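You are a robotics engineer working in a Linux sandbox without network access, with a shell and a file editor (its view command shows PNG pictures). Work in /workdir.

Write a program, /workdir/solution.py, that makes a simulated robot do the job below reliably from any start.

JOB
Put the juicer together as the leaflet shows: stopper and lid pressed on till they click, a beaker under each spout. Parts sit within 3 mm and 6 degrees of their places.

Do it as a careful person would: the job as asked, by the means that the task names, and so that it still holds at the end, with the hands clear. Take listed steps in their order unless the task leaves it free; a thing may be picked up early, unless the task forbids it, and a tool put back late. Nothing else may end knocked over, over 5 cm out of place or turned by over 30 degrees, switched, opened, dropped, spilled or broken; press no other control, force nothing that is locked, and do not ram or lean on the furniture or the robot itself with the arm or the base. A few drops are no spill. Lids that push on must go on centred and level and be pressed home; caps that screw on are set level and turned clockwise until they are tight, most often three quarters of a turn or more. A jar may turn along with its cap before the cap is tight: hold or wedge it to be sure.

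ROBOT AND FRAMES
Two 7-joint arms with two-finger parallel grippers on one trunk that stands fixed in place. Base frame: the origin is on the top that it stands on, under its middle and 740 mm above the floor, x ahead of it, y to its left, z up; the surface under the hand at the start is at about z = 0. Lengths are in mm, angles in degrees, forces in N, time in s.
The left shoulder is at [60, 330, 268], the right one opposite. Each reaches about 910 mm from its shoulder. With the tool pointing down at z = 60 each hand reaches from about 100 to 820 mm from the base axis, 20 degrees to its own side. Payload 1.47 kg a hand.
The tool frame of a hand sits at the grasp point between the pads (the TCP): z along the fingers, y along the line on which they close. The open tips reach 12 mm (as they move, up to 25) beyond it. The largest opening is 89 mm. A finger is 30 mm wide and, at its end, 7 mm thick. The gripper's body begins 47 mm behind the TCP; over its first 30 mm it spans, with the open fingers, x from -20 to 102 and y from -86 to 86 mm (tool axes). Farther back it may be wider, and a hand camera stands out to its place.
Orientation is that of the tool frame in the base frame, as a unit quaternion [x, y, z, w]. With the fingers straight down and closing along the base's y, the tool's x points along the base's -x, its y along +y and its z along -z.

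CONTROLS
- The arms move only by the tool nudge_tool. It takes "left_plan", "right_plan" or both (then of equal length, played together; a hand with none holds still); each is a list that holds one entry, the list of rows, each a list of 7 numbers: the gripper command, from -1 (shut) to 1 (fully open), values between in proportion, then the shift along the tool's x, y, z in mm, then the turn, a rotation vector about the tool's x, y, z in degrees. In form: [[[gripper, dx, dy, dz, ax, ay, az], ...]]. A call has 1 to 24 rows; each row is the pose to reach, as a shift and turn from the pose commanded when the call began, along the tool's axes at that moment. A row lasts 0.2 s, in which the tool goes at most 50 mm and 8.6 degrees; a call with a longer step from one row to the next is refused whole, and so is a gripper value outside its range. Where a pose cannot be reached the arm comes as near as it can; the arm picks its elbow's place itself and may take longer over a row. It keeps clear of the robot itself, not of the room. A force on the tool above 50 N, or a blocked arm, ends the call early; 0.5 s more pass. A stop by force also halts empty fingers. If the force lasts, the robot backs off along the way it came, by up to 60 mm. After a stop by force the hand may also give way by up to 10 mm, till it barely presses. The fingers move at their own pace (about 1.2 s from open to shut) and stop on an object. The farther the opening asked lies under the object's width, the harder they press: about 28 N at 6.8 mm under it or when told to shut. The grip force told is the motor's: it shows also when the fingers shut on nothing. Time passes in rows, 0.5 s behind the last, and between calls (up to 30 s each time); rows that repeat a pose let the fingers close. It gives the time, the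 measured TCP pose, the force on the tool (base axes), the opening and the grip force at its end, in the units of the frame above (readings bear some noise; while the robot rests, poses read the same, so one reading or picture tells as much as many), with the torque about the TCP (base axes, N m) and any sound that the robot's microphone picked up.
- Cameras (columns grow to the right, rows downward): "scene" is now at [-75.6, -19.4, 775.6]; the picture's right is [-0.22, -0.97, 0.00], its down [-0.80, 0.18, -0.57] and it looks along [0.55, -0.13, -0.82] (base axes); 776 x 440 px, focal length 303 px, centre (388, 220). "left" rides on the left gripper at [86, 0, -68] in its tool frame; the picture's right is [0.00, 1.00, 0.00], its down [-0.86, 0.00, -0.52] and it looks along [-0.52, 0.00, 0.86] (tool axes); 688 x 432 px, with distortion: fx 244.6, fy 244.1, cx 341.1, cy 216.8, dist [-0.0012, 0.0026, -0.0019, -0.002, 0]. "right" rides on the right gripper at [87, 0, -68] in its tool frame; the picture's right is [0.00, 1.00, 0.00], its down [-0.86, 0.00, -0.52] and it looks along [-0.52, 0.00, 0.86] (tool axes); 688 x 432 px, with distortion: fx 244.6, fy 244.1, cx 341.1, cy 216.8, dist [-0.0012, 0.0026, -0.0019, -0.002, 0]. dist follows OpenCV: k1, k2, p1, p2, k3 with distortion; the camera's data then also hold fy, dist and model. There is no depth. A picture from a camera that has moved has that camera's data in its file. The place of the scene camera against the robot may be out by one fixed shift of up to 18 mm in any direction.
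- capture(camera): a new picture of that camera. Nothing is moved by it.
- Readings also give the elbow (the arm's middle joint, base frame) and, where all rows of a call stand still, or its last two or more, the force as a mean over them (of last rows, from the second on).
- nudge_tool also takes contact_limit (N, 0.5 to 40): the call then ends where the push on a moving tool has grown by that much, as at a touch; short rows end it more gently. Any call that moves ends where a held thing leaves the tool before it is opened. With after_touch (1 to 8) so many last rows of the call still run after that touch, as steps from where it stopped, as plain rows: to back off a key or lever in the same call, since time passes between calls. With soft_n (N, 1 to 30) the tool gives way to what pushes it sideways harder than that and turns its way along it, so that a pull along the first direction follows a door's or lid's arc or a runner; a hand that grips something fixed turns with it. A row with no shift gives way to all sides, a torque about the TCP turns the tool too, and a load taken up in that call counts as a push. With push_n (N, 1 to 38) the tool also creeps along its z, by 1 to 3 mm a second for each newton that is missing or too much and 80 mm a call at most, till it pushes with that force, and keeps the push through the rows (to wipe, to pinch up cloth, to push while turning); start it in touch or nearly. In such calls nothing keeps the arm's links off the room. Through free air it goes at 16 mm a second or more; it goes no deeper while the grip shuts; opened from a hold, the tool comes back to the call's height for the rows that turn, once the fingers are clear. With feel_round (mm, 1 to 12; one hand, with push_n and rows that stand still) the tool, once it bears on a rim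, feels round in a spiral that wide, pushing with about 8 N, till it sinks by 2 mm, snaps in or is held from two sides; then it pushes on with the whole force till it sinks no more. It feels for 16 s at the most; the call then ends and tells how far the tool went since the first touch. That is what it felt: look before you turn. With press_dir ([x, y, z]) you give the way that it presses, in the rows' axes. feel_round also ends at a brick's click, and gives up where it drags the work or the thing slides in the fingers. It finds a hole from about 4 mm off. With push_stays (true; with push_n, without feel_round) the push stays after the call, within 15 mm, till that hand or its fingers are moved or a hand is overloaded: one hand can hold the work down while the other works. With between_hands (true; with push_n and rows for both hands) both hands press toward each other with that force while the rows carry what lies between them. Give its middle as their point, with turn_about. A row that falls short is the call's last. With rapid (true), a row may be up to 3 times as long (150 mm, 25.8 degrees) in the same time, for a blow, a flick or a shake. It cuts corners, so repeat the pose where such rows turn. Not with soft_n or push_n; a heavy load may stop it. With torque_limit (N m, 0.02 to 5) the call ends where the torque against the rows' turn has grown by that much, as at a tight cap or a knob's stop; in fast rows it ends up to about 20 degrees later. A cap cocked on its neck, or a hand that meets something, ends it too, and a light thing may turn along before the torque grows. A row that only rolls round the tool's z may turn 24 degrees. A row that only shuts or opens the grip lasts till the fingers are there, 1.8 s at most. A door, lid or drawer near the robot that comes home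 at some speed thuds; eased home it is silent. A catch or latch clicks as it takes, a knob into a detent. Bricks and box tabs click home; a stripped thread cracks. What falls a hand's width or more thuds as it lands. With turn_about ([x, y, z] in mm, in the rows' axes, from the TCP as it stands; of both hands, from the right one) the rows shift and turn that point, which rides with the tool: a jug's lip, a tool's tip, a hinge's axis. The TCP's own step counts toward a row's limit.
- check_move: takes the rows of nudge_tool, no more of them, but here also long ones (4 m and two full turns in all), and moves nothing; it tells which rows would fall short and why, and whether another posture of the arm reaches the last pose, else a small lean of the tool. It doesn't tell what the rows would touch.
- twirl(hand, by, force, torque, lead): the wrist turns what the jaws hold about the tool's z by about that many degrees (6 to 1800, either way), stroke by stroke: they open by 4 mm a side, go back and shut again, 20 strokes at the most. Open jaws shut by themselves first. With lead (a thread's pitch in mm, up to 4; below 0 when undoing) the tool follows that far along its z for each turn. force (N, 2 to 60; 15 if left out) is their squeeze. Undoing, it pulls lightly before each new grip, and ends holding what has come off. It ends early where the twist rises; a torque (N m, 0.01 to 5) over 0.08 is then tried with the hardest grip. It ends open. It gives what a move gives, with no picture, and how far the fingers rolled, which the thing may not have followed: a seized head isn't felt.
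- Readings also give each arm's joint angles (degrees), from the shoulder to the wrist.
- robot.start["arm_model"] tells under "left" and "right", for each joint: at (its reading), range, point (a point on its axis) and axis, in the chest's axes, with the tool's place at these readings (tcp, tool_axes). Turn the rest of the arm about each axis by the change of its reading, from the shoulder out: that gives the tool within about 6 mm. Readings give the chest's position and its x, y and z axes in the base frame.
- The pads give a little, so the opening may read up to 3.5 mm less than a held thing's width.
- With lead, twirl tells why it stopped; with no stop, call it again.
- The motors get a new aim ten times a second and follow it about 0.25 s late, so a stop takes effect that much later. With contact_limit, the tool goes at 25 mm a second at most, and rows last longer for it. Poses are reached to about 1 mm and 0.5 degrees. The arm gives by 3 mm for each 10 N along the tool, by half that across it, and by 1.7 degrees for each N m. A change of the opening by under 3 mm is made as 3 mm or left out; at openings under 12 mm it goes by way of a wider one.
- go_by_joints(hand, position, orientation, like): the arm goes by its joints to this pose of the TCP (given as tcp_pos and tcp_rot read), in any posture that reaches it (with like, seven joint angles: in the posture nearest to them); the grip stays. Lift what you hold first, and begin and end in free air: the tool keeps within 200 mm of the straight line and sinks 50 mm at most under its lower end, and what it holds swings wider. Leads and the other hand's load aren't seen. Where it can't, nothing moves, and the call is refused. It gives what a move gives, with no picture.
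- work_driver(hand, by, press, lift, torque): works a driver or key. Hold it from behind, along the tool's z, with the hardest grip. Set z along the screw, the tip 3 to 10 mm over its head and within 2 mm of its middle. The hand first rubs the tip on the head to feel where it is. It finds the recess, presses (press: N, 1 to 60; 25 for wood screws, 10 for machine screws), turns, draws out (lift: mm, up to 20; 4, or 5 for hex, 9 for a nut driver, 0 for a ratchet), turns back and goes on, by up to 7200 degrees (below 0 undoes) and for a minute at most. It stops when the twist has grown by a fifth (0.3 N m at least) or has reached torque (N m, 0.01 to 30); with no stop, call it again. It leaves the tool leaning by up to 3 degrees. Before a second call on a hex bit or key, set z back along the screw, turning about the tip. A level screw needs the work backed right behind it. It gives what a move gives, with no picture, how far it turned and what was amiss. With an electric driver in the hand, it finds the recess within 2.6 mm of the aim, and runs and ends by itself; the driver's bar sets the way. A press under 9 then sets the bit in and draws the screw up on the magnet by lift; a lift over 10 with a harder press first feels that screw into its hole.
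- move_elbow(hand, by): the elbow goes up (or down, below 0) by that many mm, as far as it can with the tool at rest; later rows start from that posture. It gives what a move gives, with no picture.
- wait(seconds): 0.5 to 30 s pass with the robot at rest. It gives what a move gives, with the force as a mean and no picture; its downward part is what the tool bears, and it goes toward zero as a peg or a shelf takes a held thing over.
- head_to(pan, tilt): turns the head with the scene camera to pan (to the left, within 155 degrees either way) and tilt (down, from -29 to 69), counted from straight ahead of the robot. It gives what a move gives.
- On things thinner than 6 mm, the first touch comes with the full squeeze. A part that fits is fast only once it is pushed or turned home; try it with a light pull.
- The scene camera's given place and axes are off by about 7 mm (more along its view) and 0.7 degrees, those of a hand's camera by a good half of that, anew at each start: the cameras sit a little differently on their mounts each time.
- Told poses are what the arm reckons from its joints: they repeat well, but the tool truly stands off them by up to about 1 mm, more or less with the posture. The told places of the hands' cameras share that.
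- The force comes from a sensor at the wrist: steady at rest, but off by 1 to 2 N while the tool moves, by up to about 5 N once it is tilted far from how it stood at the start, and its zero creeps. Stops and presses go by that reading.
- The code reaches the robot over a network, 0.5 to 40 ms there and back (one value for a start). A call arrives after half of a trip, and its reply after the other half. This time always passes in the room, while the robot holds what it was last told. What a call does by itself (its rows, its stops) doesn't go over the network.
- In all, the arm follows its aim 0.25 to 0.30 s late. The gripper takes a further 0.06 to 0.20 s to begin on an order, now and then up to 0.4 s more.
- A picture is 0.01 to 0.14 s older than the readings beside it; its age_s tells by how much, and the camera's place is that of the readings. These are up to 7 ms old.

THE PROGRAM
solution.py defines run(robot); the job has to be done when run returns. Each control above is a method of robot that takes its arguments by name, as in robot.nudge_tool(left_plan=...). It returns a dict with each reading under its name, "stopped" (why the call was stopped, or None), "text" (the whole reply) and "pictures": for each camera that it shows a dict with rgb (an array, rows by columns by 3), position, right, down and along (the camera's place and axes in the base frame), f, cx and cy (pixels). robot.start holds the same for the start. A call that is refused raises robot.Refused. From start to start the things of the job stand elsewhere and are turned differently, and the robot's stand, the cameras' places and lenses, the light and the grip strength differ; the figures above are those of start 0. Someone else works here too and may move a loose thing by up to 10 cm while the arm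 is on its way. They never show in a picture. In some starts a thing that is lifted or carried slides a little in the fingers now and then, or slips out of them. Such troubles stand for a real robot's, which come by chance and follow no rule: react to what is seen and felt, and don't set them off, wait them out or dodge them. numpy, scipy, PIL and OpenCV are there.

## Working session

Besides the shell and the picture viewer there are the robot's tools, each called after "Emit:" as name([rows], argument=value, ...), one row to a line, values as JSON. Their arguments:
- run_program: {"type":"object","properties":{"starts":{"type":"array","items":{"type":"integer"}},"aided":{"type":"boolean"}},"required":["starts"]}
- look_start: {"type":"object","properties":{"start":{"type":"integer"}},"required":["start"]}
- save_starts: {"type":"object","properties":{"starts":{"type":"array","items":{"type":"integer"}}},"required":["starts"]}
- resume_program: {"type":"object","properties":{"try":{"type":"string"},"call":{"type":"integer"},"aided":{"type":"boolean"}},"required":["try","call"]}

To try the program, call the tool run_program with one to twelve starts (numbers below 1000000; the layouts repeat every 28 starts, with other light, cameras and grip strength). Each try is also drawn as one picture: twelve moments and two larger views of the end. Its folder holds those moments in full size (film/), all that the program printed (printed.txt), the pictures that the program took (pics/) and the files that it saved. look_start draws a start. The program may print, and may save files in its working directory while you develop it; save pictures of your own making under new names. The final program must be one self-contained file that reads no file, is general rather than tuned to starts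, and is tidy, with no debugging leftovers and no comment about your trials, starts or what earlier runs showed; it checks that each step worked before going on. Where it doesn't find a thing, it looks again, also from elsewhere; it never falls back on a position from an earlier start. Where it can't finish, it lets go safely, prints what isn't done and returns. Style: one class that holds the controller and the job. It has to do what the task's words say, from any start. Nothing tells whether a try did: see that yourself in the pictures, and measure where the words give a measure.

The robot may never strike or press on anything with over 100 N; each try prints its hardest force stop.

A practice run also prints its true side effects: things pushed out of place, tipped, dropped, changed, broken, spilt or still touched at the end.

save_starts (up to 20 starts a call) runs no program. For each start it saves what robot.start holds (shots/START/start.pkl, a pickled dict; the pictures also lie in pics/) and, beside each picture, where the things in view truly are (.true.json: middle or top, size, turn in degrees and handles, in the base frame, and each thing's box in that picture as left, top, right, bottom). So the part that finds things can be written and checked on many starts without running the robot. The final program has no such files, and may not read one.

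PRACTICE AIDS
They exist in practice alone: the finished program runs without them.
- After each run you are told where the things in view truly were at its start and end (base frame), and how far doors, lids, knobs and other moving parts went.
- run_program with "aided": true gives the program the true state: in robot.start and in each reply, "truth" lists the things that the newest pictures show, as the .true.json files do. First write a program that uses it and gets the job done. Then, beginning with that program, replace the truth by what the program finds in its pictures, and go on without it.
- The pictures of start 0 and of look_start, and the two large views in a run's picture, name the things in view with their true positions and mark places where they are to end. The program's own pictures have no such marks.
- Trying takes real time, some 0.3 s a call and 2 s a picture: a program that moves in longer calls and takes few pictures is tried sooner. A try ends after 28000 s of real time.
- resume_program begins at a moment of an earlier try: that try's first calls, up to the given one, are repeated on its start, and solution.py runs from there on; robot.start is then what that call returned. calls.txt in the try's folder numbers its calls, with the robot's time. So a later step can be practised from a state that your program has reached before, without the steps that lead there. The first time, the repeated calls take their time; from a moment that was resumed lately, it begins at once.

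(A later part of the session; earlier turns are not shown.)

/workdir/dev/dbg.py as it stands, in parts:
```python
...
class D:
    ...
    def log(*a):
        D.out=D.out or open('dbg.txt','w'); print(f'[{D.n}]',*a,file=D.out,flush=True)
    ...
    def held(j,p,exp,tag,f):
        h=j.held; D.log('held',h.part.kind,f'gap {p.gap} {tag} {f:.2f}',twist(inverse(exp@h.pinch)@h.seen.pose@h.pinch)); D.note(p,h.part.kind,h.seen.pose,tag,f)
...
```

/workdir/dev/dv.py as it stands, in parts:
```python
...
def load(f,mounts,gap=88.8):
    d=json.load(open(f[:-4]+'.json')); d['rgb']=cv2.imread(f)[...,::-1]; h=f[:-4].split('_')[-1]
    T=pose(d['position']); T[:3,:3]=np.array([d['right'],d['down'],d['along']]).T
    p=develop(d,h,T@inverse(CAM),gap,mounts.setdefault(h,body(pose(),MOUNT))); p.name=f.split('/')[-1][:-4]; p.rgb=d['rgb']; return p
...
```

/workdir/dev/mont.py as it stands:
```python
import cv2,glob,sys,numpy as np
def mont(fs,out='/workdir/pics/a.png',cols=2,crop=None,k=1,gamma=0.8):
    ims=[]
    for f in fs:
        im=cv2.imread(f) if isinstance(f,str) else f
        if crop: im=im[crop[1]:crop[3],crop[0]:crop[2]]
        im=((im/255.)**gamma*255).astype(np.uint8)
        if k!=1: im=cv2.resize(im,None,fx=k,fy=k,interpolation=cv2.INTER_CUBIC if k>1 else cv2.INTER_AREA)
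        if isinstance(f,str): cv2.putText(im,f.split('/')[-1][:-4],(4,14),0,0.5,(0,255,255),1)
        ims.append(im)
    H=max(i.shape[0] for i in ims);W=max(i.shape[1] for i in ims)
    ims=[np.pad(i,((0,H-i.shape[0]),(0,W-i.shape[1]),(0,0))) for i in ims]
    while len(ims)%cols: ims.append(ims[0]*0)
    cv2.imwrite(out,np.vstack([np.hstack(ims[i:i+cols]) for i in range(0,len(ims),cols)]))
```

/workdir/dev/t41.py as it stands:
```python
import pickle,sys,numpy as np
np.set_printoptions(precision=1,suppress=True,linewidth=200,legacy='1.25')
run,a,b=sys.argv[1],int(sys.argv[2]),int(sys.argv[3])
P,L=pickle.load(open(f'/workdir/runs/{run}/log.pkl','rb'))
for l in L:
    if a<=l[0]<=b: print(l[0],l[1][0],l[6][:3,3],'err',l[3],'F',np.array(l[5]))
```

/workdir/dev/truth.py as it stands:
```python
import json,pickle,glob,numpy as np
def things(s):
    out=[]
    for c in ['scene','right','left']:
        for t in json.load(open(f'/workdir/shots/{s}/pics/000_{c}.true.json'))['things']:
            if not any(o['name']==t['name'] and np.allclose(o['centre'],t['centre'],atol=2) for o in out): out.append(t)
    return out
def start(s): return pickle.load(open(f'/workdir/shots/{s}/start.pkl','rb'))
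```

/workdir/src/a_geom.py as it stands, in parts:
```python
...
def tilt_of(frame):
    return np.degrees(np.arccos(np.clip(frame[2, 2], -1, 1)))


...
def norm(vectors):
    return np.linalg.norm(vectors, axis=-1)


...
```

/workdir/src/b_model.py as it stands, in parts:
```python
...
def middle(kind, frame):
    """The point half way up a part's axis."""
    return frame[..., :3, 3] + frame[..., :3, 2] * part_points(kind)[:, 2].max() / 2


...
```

```bash
cd /workdir && for s in 025_start205 027_start228 027_start236; do echo $s; awk '/== done stopper/{f=1} /== done auger/{f=0} f' runs/$s/dbg.txt | cut -c1-170; done
```

```text
025_start205
[95] == done stopper clock 160.7 real 326 cpu 36
[95]    base [ 200.6 -162.6] -64.38
[95] plan cage taking [0. 2.] setting [7.2 7.2]
[95]   -> right 7.2 lean 0 True
[100] track cage r [100] fit 0.71 w 2024 [-0.1  1.1  0.  -0.   0.  -0.1]
[103] track cage r [103] fit 0.67 w 2129 [ 0.1  0.3  0.   0.   0.  -0.6]
[108] held cage gap 5.9 first 0.82 [-0.4 -0.6  0.6  0.2  0.  -0.5]
[112] held cage gap 5.9 steady 0.91 [-0.1 -0.1  0.1 -0.1 -0.1 -0. ]
[112] carry cage 8.1 turn 180 [-0.  0. 34.] [-0.  0. 34.]
[116] held cage gap 5.9 steady 0.85 [-0.3  0.2  0.2 -0.1 -0.  -0.5]
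[116] track base+ r [116] fit 0.77 w 2213 [ 0.8 -0.2  0.  -0.  -0.   0.1]
[116] track bowl r [116] fit 0.79 w 1105 [ 0.3 -0.2  0.   0.  -0.   0.4]
[120] set cage short [ 0.2  0.5 -0.2] [-0.3, -0.2, -0.7]
[125] track base+ r [125] fit 0.76 w 1953 [-0.1  0.3  0.  -0.  -0.   0. ]
[125] track cage r [125] fit 0.75 w 1818 [ 0.5 -0.7  0.5  0.1  0.1  1. ]
[125] sits cage 1 [-0.4  0.4  0.5] tilt 0.1 turn -179.1
[125] == done cage clock 199.4 real 377 cpu 39
[125]    base [ 200.9 -163.2] -64.28
[125] plan strainer taking [0. 2.] setting [6.7 6.7]
[125]   -> right 6.7 lean 0 True
[128] track strainer r [128] fit 0.88 w 1053 [-0.1  0.1  0.  -0.   0.   0. ]
[131] track strainer r [131] fit 0.90 w 1083 [ 0.  -0.2  0.  -0.  -0.   0. ]
[136] held strainer gap 5.9 first 0.86 [ 1.1 -0.4  0.9 -0.1  0.7  0. ]
[140] held strainer gap 5.9 steady 0.89 [-0.1 -0.2 -0.3  0.1 -0.1 -0. ]
[140] carry strainer 8.4 turn 300 [-0.  0. 34.] [-0.  0. 34.]
[144] held strainer gap 5.9 steady 0.88 [-0.1  0.6  0.1  0.  -0.1 -0. ]
[144] track base+ r [144] fit 0.76 w 2860 [-0.1 -0.  -0.  -0.  -0.  -0.1]
[144] track bowl r [144] fit 0.75 w 826 [ 0.2  0.  -0.   0.  -0.  -0.5]
[148] set strainer short [ 0.3  0.6 -0.4] [-0.3, -0.2, -0.8]
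[153] track base+ r [153] fit 0.75 w 2489 [ 0.5  0.3 -0.  -0.  -0.   0. ]
[153] track strainer r [153] fit 0.94 w 1042 [-0.   1.8 -0.3 -0.3 -0.2 -0. ]
[153] sits strainer 1 [ 1.1  0.6 -0.3] tilt 0.3 turn -60.0
[153] == done strainer clock 237.7 real 426 cpu 42
[153]    base [ 201.4 -163.4] -64.34
[153] plan auger taking [1.5 2.5] setting [0.2 0. ]
[153]   -> right 1.8 lean -15 True
[156] track auger r [156] fit 0.75 w 445 [-1.3 -0.7  0.  -0.  -0.   0. ]
[159] track auger r [159] fit 0.77 w 516 [-0.4  0.7  0.  -0.  -0.   0. ]
[164] held auger gap 18.1 first 0.90 [-0.6  0.1  0.8  0.   0.6 -0. ]
[168] held auger gap 18.1 steady 0.91 [ 0.2  0.1 -0.1  0.   0.   0. ]
[168] carry auger 0.3 turn 105 [ 0.  0. 37.] [ 0.  0. 37.]
[172] held auger gap 18.1 steady 0.82 [-0.1  0.1  0.2  0.1 -0.1 -0. ]
[172] track base+ r [172] fit 0.72 w 3663 [-0.2 -0.1 -0.  -0.   0.  -0. ]
[177] set auger short [-0.1  0.8  0.8] [-0.4, -0.5, -2.3]
[182] track base+ r [182] fit 0.74 w 3713 [ 0.2 -0.  -0.  -0.   0.  -0. ]
[182] track auger r [182] fit 0.61 w 300 [ 0.9 -0.1  0.9  0.3 -0.2 -0. ]
[182] sits auger 1 [-0.4  0.9  0.9] tilt 0.3 turn 105.0
027_start228
[96] == done stopper clock 157.8 real 410 cpu 39
[96]    base [ 336.7 -325.3] -178.49
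[96] plan cage taking [0. 2.] setting [ 7.2 10.6]
[96]   -> right 7.2 lean 0 True
[102] track cage r [102] fit 0.68 w 1976 [ 0.4  1.1  0.  -0.   0.  -0.5]
[105] track cage r [105] fit 0.68 w 2075 [-0.2  0.   0.   0.   0.  -0.2]
[110] held cage gap 6.5 first 0.79 [-0.6 -0.1  1.3  0.2  0.1 -0.3]
[114] held cage gap 6.5 steady 0.83 [ 0.2 -0.   0.  -0.2 -0.   0.1]
[114] carry cage 208.9 turn 0 [ 0. -0. 34.] [ 0. -0. 34.]
[114] carry cage 6.2 turn 180 [ 0. -0. 34.] [ 0. -0. 34.]
[119] held cage gap 6.5 steady 0.90 [ 0.7 -0.6 -0.1 -0.2  0.1 -0.2]
[119] track base+ r [119] fit 0.73 w 2228 [-0.7 -0.1 -0.   0.   0.   0.1]
[119] track bowl r [119] fit 0.76 w 1081 [-0.1  0.1  0.   0.  -0.   0.4]
[123] set cage short [ 0.3 -0.2  3. ] [0.1, -0.2, -0.3]
[128] track base+ r [128] fit 0.74 w 1959 [-0.2 -0.  -0.   0.   0.   0. ]
[128] track cage r [128] fit 0.83 w 1746 [ 0.6 -0.5  0.4 -0.1  0.   0.7]
[128] sits cage 1 [-0.4  0.5  0.4] tilt 0.1 turn -179.3
[128] == done cage clock 198.5 real 492 cpu 42
[128]    base [ 337.6 -325.2] -178.43
[128] plan strainer taking [0. 2.] setting [  6.7 106.3]
[128]   -> right 6.7 lean 0 True
[131] track strainer r [131] fit 0.86 w 1046 [-1.1  0.5 -0.  -0.  -0.  -0. ]
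[134] track strainer r [134] fit 0.91 w 1077 [-0.4  0.6  0.   0.   0.  -0. ]
[139] held strainer gap 5.9 first 0.88 [ 1.   0.2  0.5 -0.1  0.1 -0. ]
[143] held strainer gap 5.9 steady 0.93 [-0.3 -0.1 -0.1  0.  -0.   0. ]
[143] carry strainer 7.5 turn 0 [ 0. -0. 34.] [ 0. -0. 34.]
[147] held strainer gap 5.9 steady 0.90 [ 0.7  0.9 -0.1 -0.1 -0.2 -0. ]
[147] track base+ r [147] fit 0.81 w 2791 [-0.4  0.9  0.  -0.  -0.   0. ]
[147] track bowl r [147] fit 0.80 w 779 [ 0.2 -0.6 -0.   0.  -0.   0.2]
[151] set strainer short [-0.4 -0.3  0.2] [0.1, 0.2, -1.6]
[156] track base+ r [156] fit 0.80 w 2549 [ 0.4 -0.1 -0.   0.   0.   0. ]
[156] track strainer r [156] fit 0.91 w 965 [ 2.5  0.3 -0.   0.2 -0.  -0. ]
[156] sits strainer 1 [ 2.1  0.4 -0. ] tilt 0.2 turn -0.0
[156] == done strainer clock 234.9 real 572 cpu 44
[156]    base [ 337.7 -326.1] -178.38
[156] plan auger taking [0.3 2.3] setting [0.  2.6]
[156]   -> right 0.5 lean -15 True
[160] track auger r [160] fit 0.76 w 438 [-1.4 -1.2  0.   0.  -0.   0. ]
[163] track auger r [163] fit 0.75 w 524 [-0.5  1.8  0.  -0.  -0.  -0. ]
[168] held auger gap 18.1 first 0.90 [ 0.1 -0.   0.8 -0.1  0.   0. ]
[172] held auger gap 18.1 steady 0.90 [-0.1  0.  -0.2 -0.1  0.1  0. ]
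[172] carry auger 0.2 turn 0 [-0. -0. 37.] [-0. -0. 37.]
[176] held auger gap 18.1 steady 0.82 [ 0.6  0.4  0.4  0.3 -0.2  0. ]
[176] track base+ r [176] fit 0.75 w 3556 [ 1.  -0.3 -0.   0.   0.   0. ]
[181] set auger short [-0.1  0.2  1.1] [0.6, 0.4, -3.0]
[186] track base+ r [186] fit 0.78 w 3751 [ 0.  -0.2 -0.   0.   0.   0.1]
[186] track auger r [186] fit 0.70 w 284 [-0.2 -0.1  0.5  0.3  0.1  0. ]
[186] sits auger 1 [-0.2  0.1  0.5] tilt 0.3 turn -0.1
027_start236
[96] == done stopper clock 168.3 real 416 cpu 41
[96]    base [358.    0.9] -90.08
[96] plan cage taking [0.5 2.5] setting [7.2 7.2]
[96]   -> right 7.6 lean 0 True
[101] track cage r [101] fit 0.75 w 2029 [-0.3  0.7  0.   0.  -0.  -0.6]
[104] track cage r [104] fit 0.63 w 2211 [ 0.   0.3  0.   0.  -0.  -0.2]
[109] held cage gap 6.4 first 0.70 [-0.3 -0.5  1.1  0.2  0.1 -0.3]
[113] held cage gap 6.4 steady 0.39 [-0.4 -0.4  0.7 -0.3 -0.7 -0.2]
[113] held cage gap 6.4 SLID 0.89 [-0.1  0.  -6.2 -1.  -0.2 -0.3]
[113] carry cage 1.9 turn 0 [-0. -0. 34.] [-0. -0. 34.]
[113] feeling [294.9 203.5 185.9] 10.9
[114] feeling [271.3 207.1 217.2] 10.9
[115] feeling [246.9 207.8 248.4] 10.9
[116] feeling [222.1 205.5 279.3] 10.9
[117] feeling [197.2 200.1 309.8] 10.9
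[121] held cage gap 6.4 steady 0.84 [-0.1  0.7 -0.1  0.1 -0.1 -0.1]
[121] track base+ r [121] fit 0.77 w 2199 [ 1.3  0.7 -0.  -0.  -0.  -0. ]
[121] track bowl r [121] fit 0.74 w 1249 [-0.1  0.2 -0.   0.  -0.   0.1]
[125] set cage short [ 0.2 -0.1 -0.3] [-0.1, 0.2, 0.0]
[130] track base+ r [130] fit 0.80 w 1981 [-0.   0.2 -0.  -0.  -0.   0. ]
[130] track cage r [130] fit 0.82 w 1833 [ 0.1 -0.   0.5 -0.  -0.1  0.4]
[130] sits cage 1 [ 0.1 -0.2  0.5] tilt 0.1 turn 0.3
[130] == done cage clock 214.0 real 512 cpu 44
[130]    base [358.9  -0.3] -90.07
[130] plan strainer taking [0. 2.] setting [6.7 6.7]
[130]   -> right 6.7 lean 0 True
[133] track strainer r [133] fit 0.90 w 1056 [ 0.5 -1.3  0.  -0.   0.   0. ]
[136] track strainer r [136] fit 0.06 w 1084 [ 1.1  4.9  0.  -0.  -0.  -0. ]
[138] recognise strainer 0.07@[457.2 188.7  42.5]t0 0.57@[386.5 161.5  42.5]t0 0.00@[417.7 143.6  42.5]t0 0.45@[379.7 147.2  42.5]t180 0.00@[358.6  -0.1 165.8]t0
[138] plan strainer taking [0. 2.] setting [6.7 6.7]
[138]   -> right 6.7 lean 0 True
[140] track strainer r [140] fit 0.88 w 1051 [-1.9 -0.   0.   0.   0.   0. ]
[143] track strainer r [143] fit 0.89 w 1077 [-0.5  0.2  0.   0.   0.   0. ]
[148] held strainer gap 6.0 first 0.81 [ 0.1 -0.1  0.4  0.1 -0.1 -0. ]
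[152] held strainer gap 6.0 steady 0.94 [-0.1 -0.2  0.3 -0.  -0.   0. ]
[152] carry strainer 7.8 turn 270 [ 0.  0. 34.] [ 0.  0. 34.]
[156] held strainer gap 6.0 steady 0.90 [-0.4  0.9  0.  -0.1 -0.2  0. ]
[156] track base+ r [156] fit 0.83 w 2749 [ 0.2 -0.3  0.  -0.  -0.   0. ]
[156] track bowl r [156] fit 0.81 w 880 [-0.2  0.1 -0.  -0.  -0.   0.1]
[160] set strainer short [-0.3 -0.1 -0.2] [-0.2, 0.1, -0.3]
[165] track base+ r [165] fit 0.83 w 2588 [-0.4 -0.1  0.   0.  -0.  -0. ]
[165] track strainer r [165] fit 0.88 w 1056 [1.7 0.6 0.4 0.2 0.1 0. ]
[165] sits strainer 1 [ 1.  -1.6  0.4] tilt 0.3 turn -90.0
[165] == done strainer clock 263.5 real 609 cpu 50
[165]    base [358.6  -0.1] -90.09
[165] plan auger taking [4.  3.4] setting [0. 0.]
[165]   -> left 3.6 lean -15 True
[172] track auger l [172] fit 0.75 w 437 [ 0.9  1.1  0.   0.  -0.   0. ]
[175] track auger l [175] fit 0.71 w 519 [-0.7  1.1  0.  -0.  -0.   0. ]
[180] held auger gap 18.0 first 0.91 [-0.1 -0.3  0.6 -0.4  0.4  0. ]
[184] held auger gap 18.0 steady 0.90 [-0.1  0.3 -0.2  0.1 -0.  -0. ]
[184] carry auger 0.2 turn 0 [-0.  0. 37.] [-0.  0. 37.]
[188] held auger gap 18.0 steady 0.74 [-0.1  0.7  0.2  0.5 -0.1 -0. ]
[188] track base+ l [188] fit 0.79 w 3550 [-0.9 -0.1 -0.   0.  -0.   0. ]
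[193] set auger short [ 0.3 -0.2  0.5] [-0.5, 0.0, -2.2]
[198] track base+ l [198] fit 0.81 w 3766 [-0.   0.1 -0.   0.   0.   0. ]
[198] track auger l [198] fit 0.61 w 276 [ 0.9  0.2  0.8 -0.1 -0.2  0. ]
[198] sits auger 1 [0.9 0.  0.8] tilt 0.3 turn -0.0
```

```bash
cd /workdir/dev && cat > t63.py <<'E'
from dv import *
np.set_printoptions(precision=1,legacy='1.25')
for kind in sys.argv[1].split(','):
  rows=[]
  for f in sorted(sum([glob.glob(f'/workdir/runs/{r}_*/log.pkl') for r in sys.argv[2:]],[])):
    P,L=pickle.load(open(f,'rb'))
    for a,b in zip(P,P[1:]):
        if a['held'] and a['held'][0]==kind and not b['held']:
            fit=[x for x in b.get('fits',[]) if x[0]==kind]; held=[x for x in a.get('fits',[]) if x[0]==kind]
            before=[t for k,t in b['things'] if k==kind]
            if not fit or not held or before[0][2,3]<100: continue
            bs=[x for x in b['fits'] if x[0]=='base']; 
            if not bs: continue
            base=bs[0][1]
            H=held[-1][1]; T=a['tool']
            out=(T[:3,3]-H[:3,3])*(1,1,0); out/=norm(out); cam=T[:3,0]*(1,1,0); cam/=norm(cam)
            e=middle(kind,fit[0][1])-base[:3,3]
            tilt=np.degrees([H[:3,2]@out,H[:3,2]@cam])
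            rows.append([e@out,e@cam]); print(kind,f.split('/')[3],np.array(rows[-1]),'tilt held',tilt,'side',round(float(T[:3,1]@out)), 'lean',round(float(tilt_of(T)-180)))
  print(np.mean(rows,0),np.std(rows,0))
E
python3 t63.py strainer,cage 023 025 027
```

```text
strainer 023_start168 [1.5 0.3] tilt held [-0.4  0. ] side -1 lean 0
strainer 023_start170 [ 1.3 -0.2] tilt held [-0.2 -0.2] side -1 lean 0
strainer 023_start177 [ 1.5 -0.3] tilt held [-0.2 -0.1] side 1 lean 0
strainer 023_start186 [1.9 0.4] tilt held [-0.3 -0.1] side -1 lean 0
strainer 023_start191 [2.1 0.6] tilt held [-0.2 -0.2] side -1 lean -1
strainer 025_start196 [2.4 0.5] tilt held [-0.3 -0. ] side 1 lean 0
strainer 025_start198 [1.7 0.6] tilt held [-0.2  0. ] side 1 lean 0
strainer 025_start201 [ 1.5 -0.5] tilt held [ 0.1 -0.1] side -1 lean 0
strainer 025_start203 [1.1 0.6] tilt held [0. 0.] side -1 lean 0
strainer 025_start205 [ 1.5 -0.1] tilt held [-0.   0.1] side 1 lean -1
strainer 025_start209 [1.2 0.1] tilt held [-0.1 -0. ] side -1 lean -1
strainer 025_start212 [1.3 0.5] tilt held [-0.1 -0.1] side -1 lean 0
strainer 025_start215 [1.1 0.7] tilt held [0.2 0.2] side -1 lean 0
strainer 025_start219 [1.3 0.4] tilt held [-0.2 -0.2] side -1 lean 0
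strainer 025_start222 [1.1 0.3] tilt held [ 0.  -0.2] side 1 lean -1
strainer 027_start224 [ 1.7 -0.6] tilt held [ 0.4 -0.2] side -1 lean -1
strainer 027_start225 [1.5 0.3] tilt held [-0.3  0.1] side -1 lean 0
strainer 027_start226 [2.1 0.2] tilt held [-0.1 -0.2] side -1 lean 0
strainer 027_start227 [ 1.3 -0.5] tilt held [-0.2  0. ] side 1 lean -1
strainer 027_start228 [2.2 0.3] tilt held [-0.1  0.1] side -1 lean 0
strainer 027_start230 [0.7 0.3] tilt held [ 0.2 -0.2] side -1 lean 0
strainer 027_start231 [1.7 0.5] tilt held [ 0.2 -0.3] side 1 lean 0
strainer 027_start232 [2.2 0.7] tilt held [-0.1  0.1] side -1 lean 0
strainer 027_start234 [1.3 0.4] tilt held [0.2 0.3] side -1 lean -1
strainer 027_start235 [1.1 0.3] tilt held [-1.   0.2] side -1 lean 0
strainer 027_start236 [1.9 0.1] tilt held [0.  0.2] side -1 lean 0
strainer 027_start251 [1.8 0.3] tilt held [-0.3  0. ] side -1 lean 0
[1.6 0.2] [0.4 0.4]
cage 023_start168 [0.5 0.2] tilt held [ 0.  -0.1] side -1 lean 0
cage 023_start170 [ 0.3 -0.1] tilt held [-0.1  0.1] side -1 lean 0
cage 023_start177 [ 0.2 -0.1] tilt held [ 0. -0.] side -1 lean 0
cage 023_start186 [-0.2  0.3] tilt held [-0.1  0. ] side -1 lean -1
cage 023_start191 [0.9 0.9] tilt held [ 0.  -0.2] side 1 lean 0
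cage 025_start196 [0.8 0.6] tilt held [-0.   0.1] side -1 lean 0
cage 025_start198 [-0.   0.4] tilt held [-0.2  0.3] side -1 lean 0
cage 025_start201 [ 1.2 -0.2] tilt held [0.  0.1] side 1 lean 0
cage 025_start203 [0.5 0.6] tilt held [0. 0.] side 1 lean 0
cage 025_start205 [ 0.5 -0.1] tilt held [-0.1 -0. ] side -1 lean 0
cage 025_start209 [1.  0.3] tilt held [0.  0.1] side -1 lean 0
cage 025_start212 [0.8 0. ] tilt held [-0.2  0.2] side 1 lean 0
cage 025_start215 [-0.3  0.6] tilt held [0.1 0.3] side -1 lean 0
cage 025_start219 [0.7 0.4] tilt held [-0.3  0. ] side 1 lean 0
cage 025_start222 [0.8 0.3] tilt held [-0.3 -0.1] side 1 lean 0
cage 027_start224 [ 0.8 -0.1] tilt held [-0.1 -0. ] side -1 lean 0
cage 027_start225 [0.7 0.2] tilt held [-0.5  0. ] side -1 lean 0
cage 027_start226 [ 0.7 -0.5] tilt held [-0.3  0.1] side -1 lean 0
cage 027_start227 [0.5 0.4] tilt held [-0.2  0.1] side -1 lean 0
cage 027_start228 [0.7 0. ] tilt held [-0.1 -0.1] side -1 lean 0
cage 027_start230 [ 0.4 -0.2] tilt held [-0.1  0.1] side 1 lean 0
cage 027_start231 [0.6 0.3] tilt held [ 0.1 -0.1] side 1 lean 0
cage 027_start232 [0.3 0.3] tilt held [-0.1 -0. ] side 1 lean 0
cage 027_start234 [0.9 0.3] tilt held [-0.2  0.2] side 1 lean 0
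cage 027_start235 [-0.9  0.5] tilt held [-1.2  0.1] side -1 lean 0
cage 027_start236 [0.5 0.2] tilt held [-0.2  0.1] side -1 lean -1
cage 027_start251 [0.9 0.5] tilt held [-0.3  0.3] side -1 lean -3
[0.5 0.2] [0.4 0.3]
```

```bash
cd /workdir && sed -n 1,50p runs/027_start224/dbg.txt | grep -v "^\[[0-9]*\]      " | cut -c1-260; python3 dev/t41.py 027_start224 46 54;  python3 dev/t41.py 027_start224 88 94; awk '/^\[76\]/{f=1} /== done bowl/{f=0} f' runs/027_start231/dbg.txt | cut -c1-200
```

```text
[17] LANDED left [-0.2 -0.3  0.1  0.1  0.2 -0.3] [-33.3  -2.3  16.1  89.4   0.4  93.1  12.4] [-13.   -2.3  -3.7  89.5  -0.2  92.8  13.2]
[29] recognise holder 0.85@[ 483.1 -290.     8. ]t0
[29] survey wall [745, 995] {'right': array([ 4. , -0.7,  0.2,  0.1, -0.3, -0.2]), 'left': array([ 1.7, -1. ,  4.3, -0.2, -0.5, -0.1])}
[33] track base l [33] fit 0.76 w 733 [ 3.3 -0.9 -0.   0.  -0.  -0. ]
[34] track holder l [34] fit 0.97 w 285 [-1.5 -0.2 -0.   0.   0.  -0.1]
[40] shift 132 [(223, array([ 7.2, 23.9])), (289, array([12.7, 42.1])), (203, array([ 2.9, 24.8])), (260, array([ 5.2, 43.7])), (194, array([-1.4, 25. ])), (223, array([-2.5, 43.9])), (190, array([-5.7, 24.3])), (193, array([-10.1,  42.8])), (180, array([-9.9,
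[45] track base l [45] fit 0.80 w 1181 [-0.6  0.8  0.   0.  -0.   0.1]
[46] track base l [46] fit 0.79 w 1181 [-0.  0.  0. -0. -0. -0.]
[51] LANDED left [-2.9  0.4  0.1 -0.7 -0.5 -0. ] [ 37.2  15.    3.  114.3   7.5  39.4 -32.1] None
[52] LANDED left [-2.7  0.3  0.1 -0.6 -0.6 -0.1] [ 37.2  15.    3.  114.3   7.5  39.3 -32.2] None
[54] LANDED left [ 1.  -1.2 -0.3  0.2 -0.1 -0.1] [  1.9   2.1 -20.5  94.9   5.2  78.  -69.1] [-18.3   2.1   0.   94.7   4.5  78.2 -68.7]
[84] recognise holder 0.83@[ 439.  -290.2    8. ]t0
[84] survey wall [745, 995] {'right': array([ 4. , -0.6,  0.1,  0.1, -0.3, -0.3]), 'left': array([ 1.7, -0.9,  4.3, -0.2, -0.5, -0.1])}
[84] shift 113 [(202, array([ 7.3, 23.9])), (289, array([12.8, 42.1])), (204, array([ 3. , 24.8])), (268, array([ 5.3, 43.7])), (203, array([-1.4, 25. ])), (229, array([-2.4, 43.9])), (187, array([-5.7, 24.3])), (198, array([-10. ,  42.9])), (173, array([-9.8,
[88] track base l [88] fit 0.60 w 1054 [-0.6 -0.4  0.  -0.   0.  -0. ]
[89] track base l [89] fit 0.59 w 1072 [ 0.  -0.   0.  -0.   0.   0.8]
[92] LANDED left [ 4.7 12.6 -1.1  1.1  0.   0.3] [ 39.   36.    0.2  94.6   9.3  43.8 126.2] None
[132] recognise holder 0.84@[ 439.5 -290.1    8. ]t0
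[132] survey wall [745, 995] {'right': array([ 4.1, -0.7,  0.1,  0. , -0.3, -0.3]), 'left': array([ 1.7, -0.8,  4.3, -0.1, -0.5, -0.1])}
47 l [485.2 -44.7 154.4] err [ 0.2 -0.   0.4  0.2 -0.1  0. ] F [-0.1 -0.1 -0.1]
48 l [484.7 -44.9  73.8] err [-0.3 -0.2 -0.2  0.2  0.   0. ] F [-0.4  0.3  0.1]
50 l [483.1 -45.4  73.8] err [-1.9 -0.7 -0.2 -0.6 -0.4 -0.2] F [ 0.1 -0.2 -0.2]
51 l [482.1 -44.3 154.1] err [-2.9  0.4  0.1 -0.7 -0.5 -0. ] F [ 0.   0.2 -0.1]
52 l [482.3 -44.4 154.1] err [-2.7  0.3  0.1 -0.6 -0.6 -0.1] F [ 0.1 -0.3 -0.1]
53 l [537.3  51.4 294.8] err [ 0.   0.5  0.7 -0.2 -0.1  0.1] F [-0.3  0.1  0.7]
54 l [550.2 471.9 356.3] err [ 1.  -1.2 -0.3  0.2 -0.1 -0.1] F [-0.2 -0.1  0. ]
90 l [525.4 -43.7 155.2] err [-0.   0.5  0.6  0.  -0.1 -0.1] F [-0.2  0.3  0.3]
91 l [526.  -44.   74.2] err [ 0.6  0.2 -0.4  0.  -0.1 -0.1] F [-0.6  0.4 -0.1]
92 l [532.8 -80.6  73.5] err [ 4.7 12.6 -1.1  1.1  0.   0.3] F [-1.4 16.6  4.4]
93 l [525.6 -44.   75.1] err [ 0.2  0.2  0.5 -0.1 -0.1 -0.1] F [-0.4  0.2  0.1]
94 l [526.  -44.2 155.3] err [ 0.6  0.   0.7 -0.1 -0.1 -0.1] F [-0.4 -0.3  0. ]
```

```bash
cd /workdir && grep -E "^\[(29|84|132)\] +base|STOPPED" runs/027_start224/dbg.txt | cut -c1-200; sed -n 47,52p runs/027_start224/calls.txt; grep -n -B14 -A12 "did not come away" runs/027_start231/dbg.txt | cut -c1-200; python3 dev/t41.py 027_start231 72 92
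```

```text
[29]      base 0.80@[ 527.1 -142.4   99. ]t0 73.3 next []
[84]      base 0.78@[ 531.2 -149.8   99. ]t0 73.1 next [0.09]
[132]      base 0.75@[ 534.8 -172.1   99. ]t0 71.4 next [0.1]
[344] STOPPED nudge_tool stopped in row 2 (right hand): the held thing left the tool; the commanded pose is now the measured one [ 534.4 -173.4  249.4]
47 128.6 s nudge_tool
48 132.4 s nudge_tool
49 135.3 s nudge_tool
50 136.3 s nudge_tool
51 138.2 s nudge_tool
52 139.0 s nudge_tool
32-[78]      pusher 0.71@[ 376.4 -105.9   39. ]t0 0.0 next [0.46, 0.38, 0.34]
33-[78]      bowl 0.67@[ 217.6 -783.    31. ]t0 120.3 next [0.05, 0.09, 0.14]
34-[78]      cage 0.66@[ 252.8 -292.6   35.5]t0 161.7 next [0.25, 0.24, 0.24]
35-[78]      lid 0.64@[ 463.  -833.    57.5]t0 -113.5 next [0.25, 0.17]
36-[78]      beaker 0.56@[  300.8 -1024.9    50. ]t0 -0.0 next [0.19, 0.17, 0.28, 0.18]
37-[78]      leaflet [547.5 294.5] 0.0
38-[78]      leaflet [ 546.  -221.1] -2.4
39-[78] shift 6 []
40-[78] plan bowl taking [ 11.2 313.2] setting [  0.  309.3]
41-[78]   -> right 11.2 lean 0 True
42-[83] track bowl r [83] fit 0.70 w 1527 [ 0.5  0.5 -0.   0.  -0.   0.2]
43-[86] track bowl r [86] fit 0.70 w 1458 [ 0.5  0.7 -0.  -0.   0.   0.3]
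44-[91] held bowl gap 5.5 first 0.91 [ 0.7  0.7  0.4 -0.8 -0.1  0.2]
45-[93] STOPPED nudge_tool stopped in row 7 (right hand): the held thing left the tool; the commanded pose is now the measured one [ 265.2 -754.5  102.3]
46:[93] TROUBLE the bowl did not come away
47-[96] LANDED right [ 0.2  0.2 -0.1 -0.1 -0.1 -0. ] [-56.7  -1.7 -19.9 115.2  -0.6  66.3 103.6] [-76.8  -1.5   0.  115.   -0.   66.5 103.2]
48-[102] recognise bowl 0.69@[ 216.6 -783.7   31. ]t0 0.69@[ 216.6 -783.7   31. ]t0
49-[102] shift 3 []
50-[102] plan bowl taking [ 14.4 315.2] setting [  0.  309.3]
51-[102]   -> right 14.4 lean 0 True
52-[105] track bowl r [105] fit 0.68 w 1623 [ 0.6 -0.5 -0.  -0.  -0.  -0.4]
53-[108] track bowl r [108] fit 0.67 w 1620 [ 0.2  0.  -0.   0.  -0.  -0.3]
54-[113] held bowl gap 5.5 first 0.90 [ 0.5  0.4 -0.6 -0.4 -0.6 -0.7]
55-[117] held bowl gap 5.5 steady 0.59 [ 0.  -0.2  0.4 -0.9 -0.3  0. ]
56-[117] held bowl gap 5.5 SLID 0.77 [-0.  -0.   0.2 -1.5 -0.2 -0.1]
57-[117] carry bowl 0.4 turn 0 [-0.  0. 38.] [-0.  0. 38.]
58-[121] held bowl gap 5.5 steady 0.81 [-0.4 -0.1 -0.3 -0.2  0.   0.2]
73 l [290.  675.6 400. ] err [ 0.   0.6  0.   0.  -0.3  0.2] F [0.1 0.3 0.2]
75 l [289.4 354.6 399.5] err [-0.6 -0.4 -0.5  0.2  0.   0.2] F [0.1 0.1 0. ]
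77 l [289.5  14.9 400.2] err [-0.5 -0.1  0.2 -0.   0.   0.2] F [ 0.   0.  -0.3]
79 l [478.9 365.8 412.1] err [-0.1 -0.5  0.   0.1 -0.1 -0. ] F [-0.5  0.3 -0.4]
80 l [249.4 739.7 420.1] err [-0.6 -0.3  0.1 -0.1  0.  -0. ] F [ 0.4 -0.1  0.4]
82 r [ 266.4 -754.7  157. ] err [-0.1 -0.4  0.4  0.2  0.   0.2] F [ 0.1 -0.3  0.7]
84 r [ 265.5 -753.9  156.6] err [-0.3  0.1 -0.   0.2  0.  -0.1] F [ 0.  -0.1  0.1]
85 r [ 265.7 -754.2  104.9] err [-0.1 -0.2  0.3  0.2  0.  -0.1] F [-0.1 -0.2  0.2]
87 r [ 264.8 -753.4  104.5] err [ 0.   0.2 -0.1  0.1  0.1  0.1] F [ 0.1 -0.1  0.1]
88 r [ 264.5 -753.6   72.8] err [-0.3 -0.   0.2  0.1  0.1  0.1] F [-0.2 -0.2 -0.3]
89 r [ 264.7 -754.1   66.6] err [-0.1 -0.5 -0.   0.1  0.1  0.1] F [-0.1 -0.1  0.3]
92 r [ 265.1 -753.4   71.5] err [ 0.3  0.2 -1.1  0.2 -0.1  0.1] F [-0.2 -0.2 -2.1]
```

```bash
cd /workdir && ls && wc -l src/*.py solution.py && cat dev/ed.py dev/build.py
```

```text
dev
pics
runs
shots
solution.py
src
start0
    86 src/a_geom.py
   410 src/b_model.py
   562 src/c_vis.py
  1086 src/d_job.py
  2197 solution.py
  4341 total
A,B,C,J=('/workdir/src/'+f for f in ('a_geom.py','b_model.py','c_vis.py','d_job.py'))
def sub(f,a,b):
    s=open(f).read(); assert s.count(a)==1,(f,a,s.count(a)); open(f,'w').write(s.replace(a,b))
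def cut(f,a,z,b):
    s=open(f).read(); assert s.count(a)==1,(f,a,s.count(a)); i=s.index(a); k=s.index(z,i+1); open(f,'w').write(s[:i]+b+s[k:])
import sys,glob,re
s=''.join(open(f).read() for f in sorted(glob.glob('/workdir/src/[a-e]_*.py')))
if 'final' in sys.argv: s=''.join(l for l in s.splitlines(True) if not l.rstrip().endswith('#D'))
else: s+='\n'+open('/workdir/dev/dbg.py').read()+'\n'+'\n'.join(sys.argv[1:])+'\n'
s=re.sub(r'\n{4,}','\n\n\n',s)
open('/workdir/solution.py','w').write(s); compile(s,'solution.py','exec'); print(len(s.splitlines()),'lines')
```

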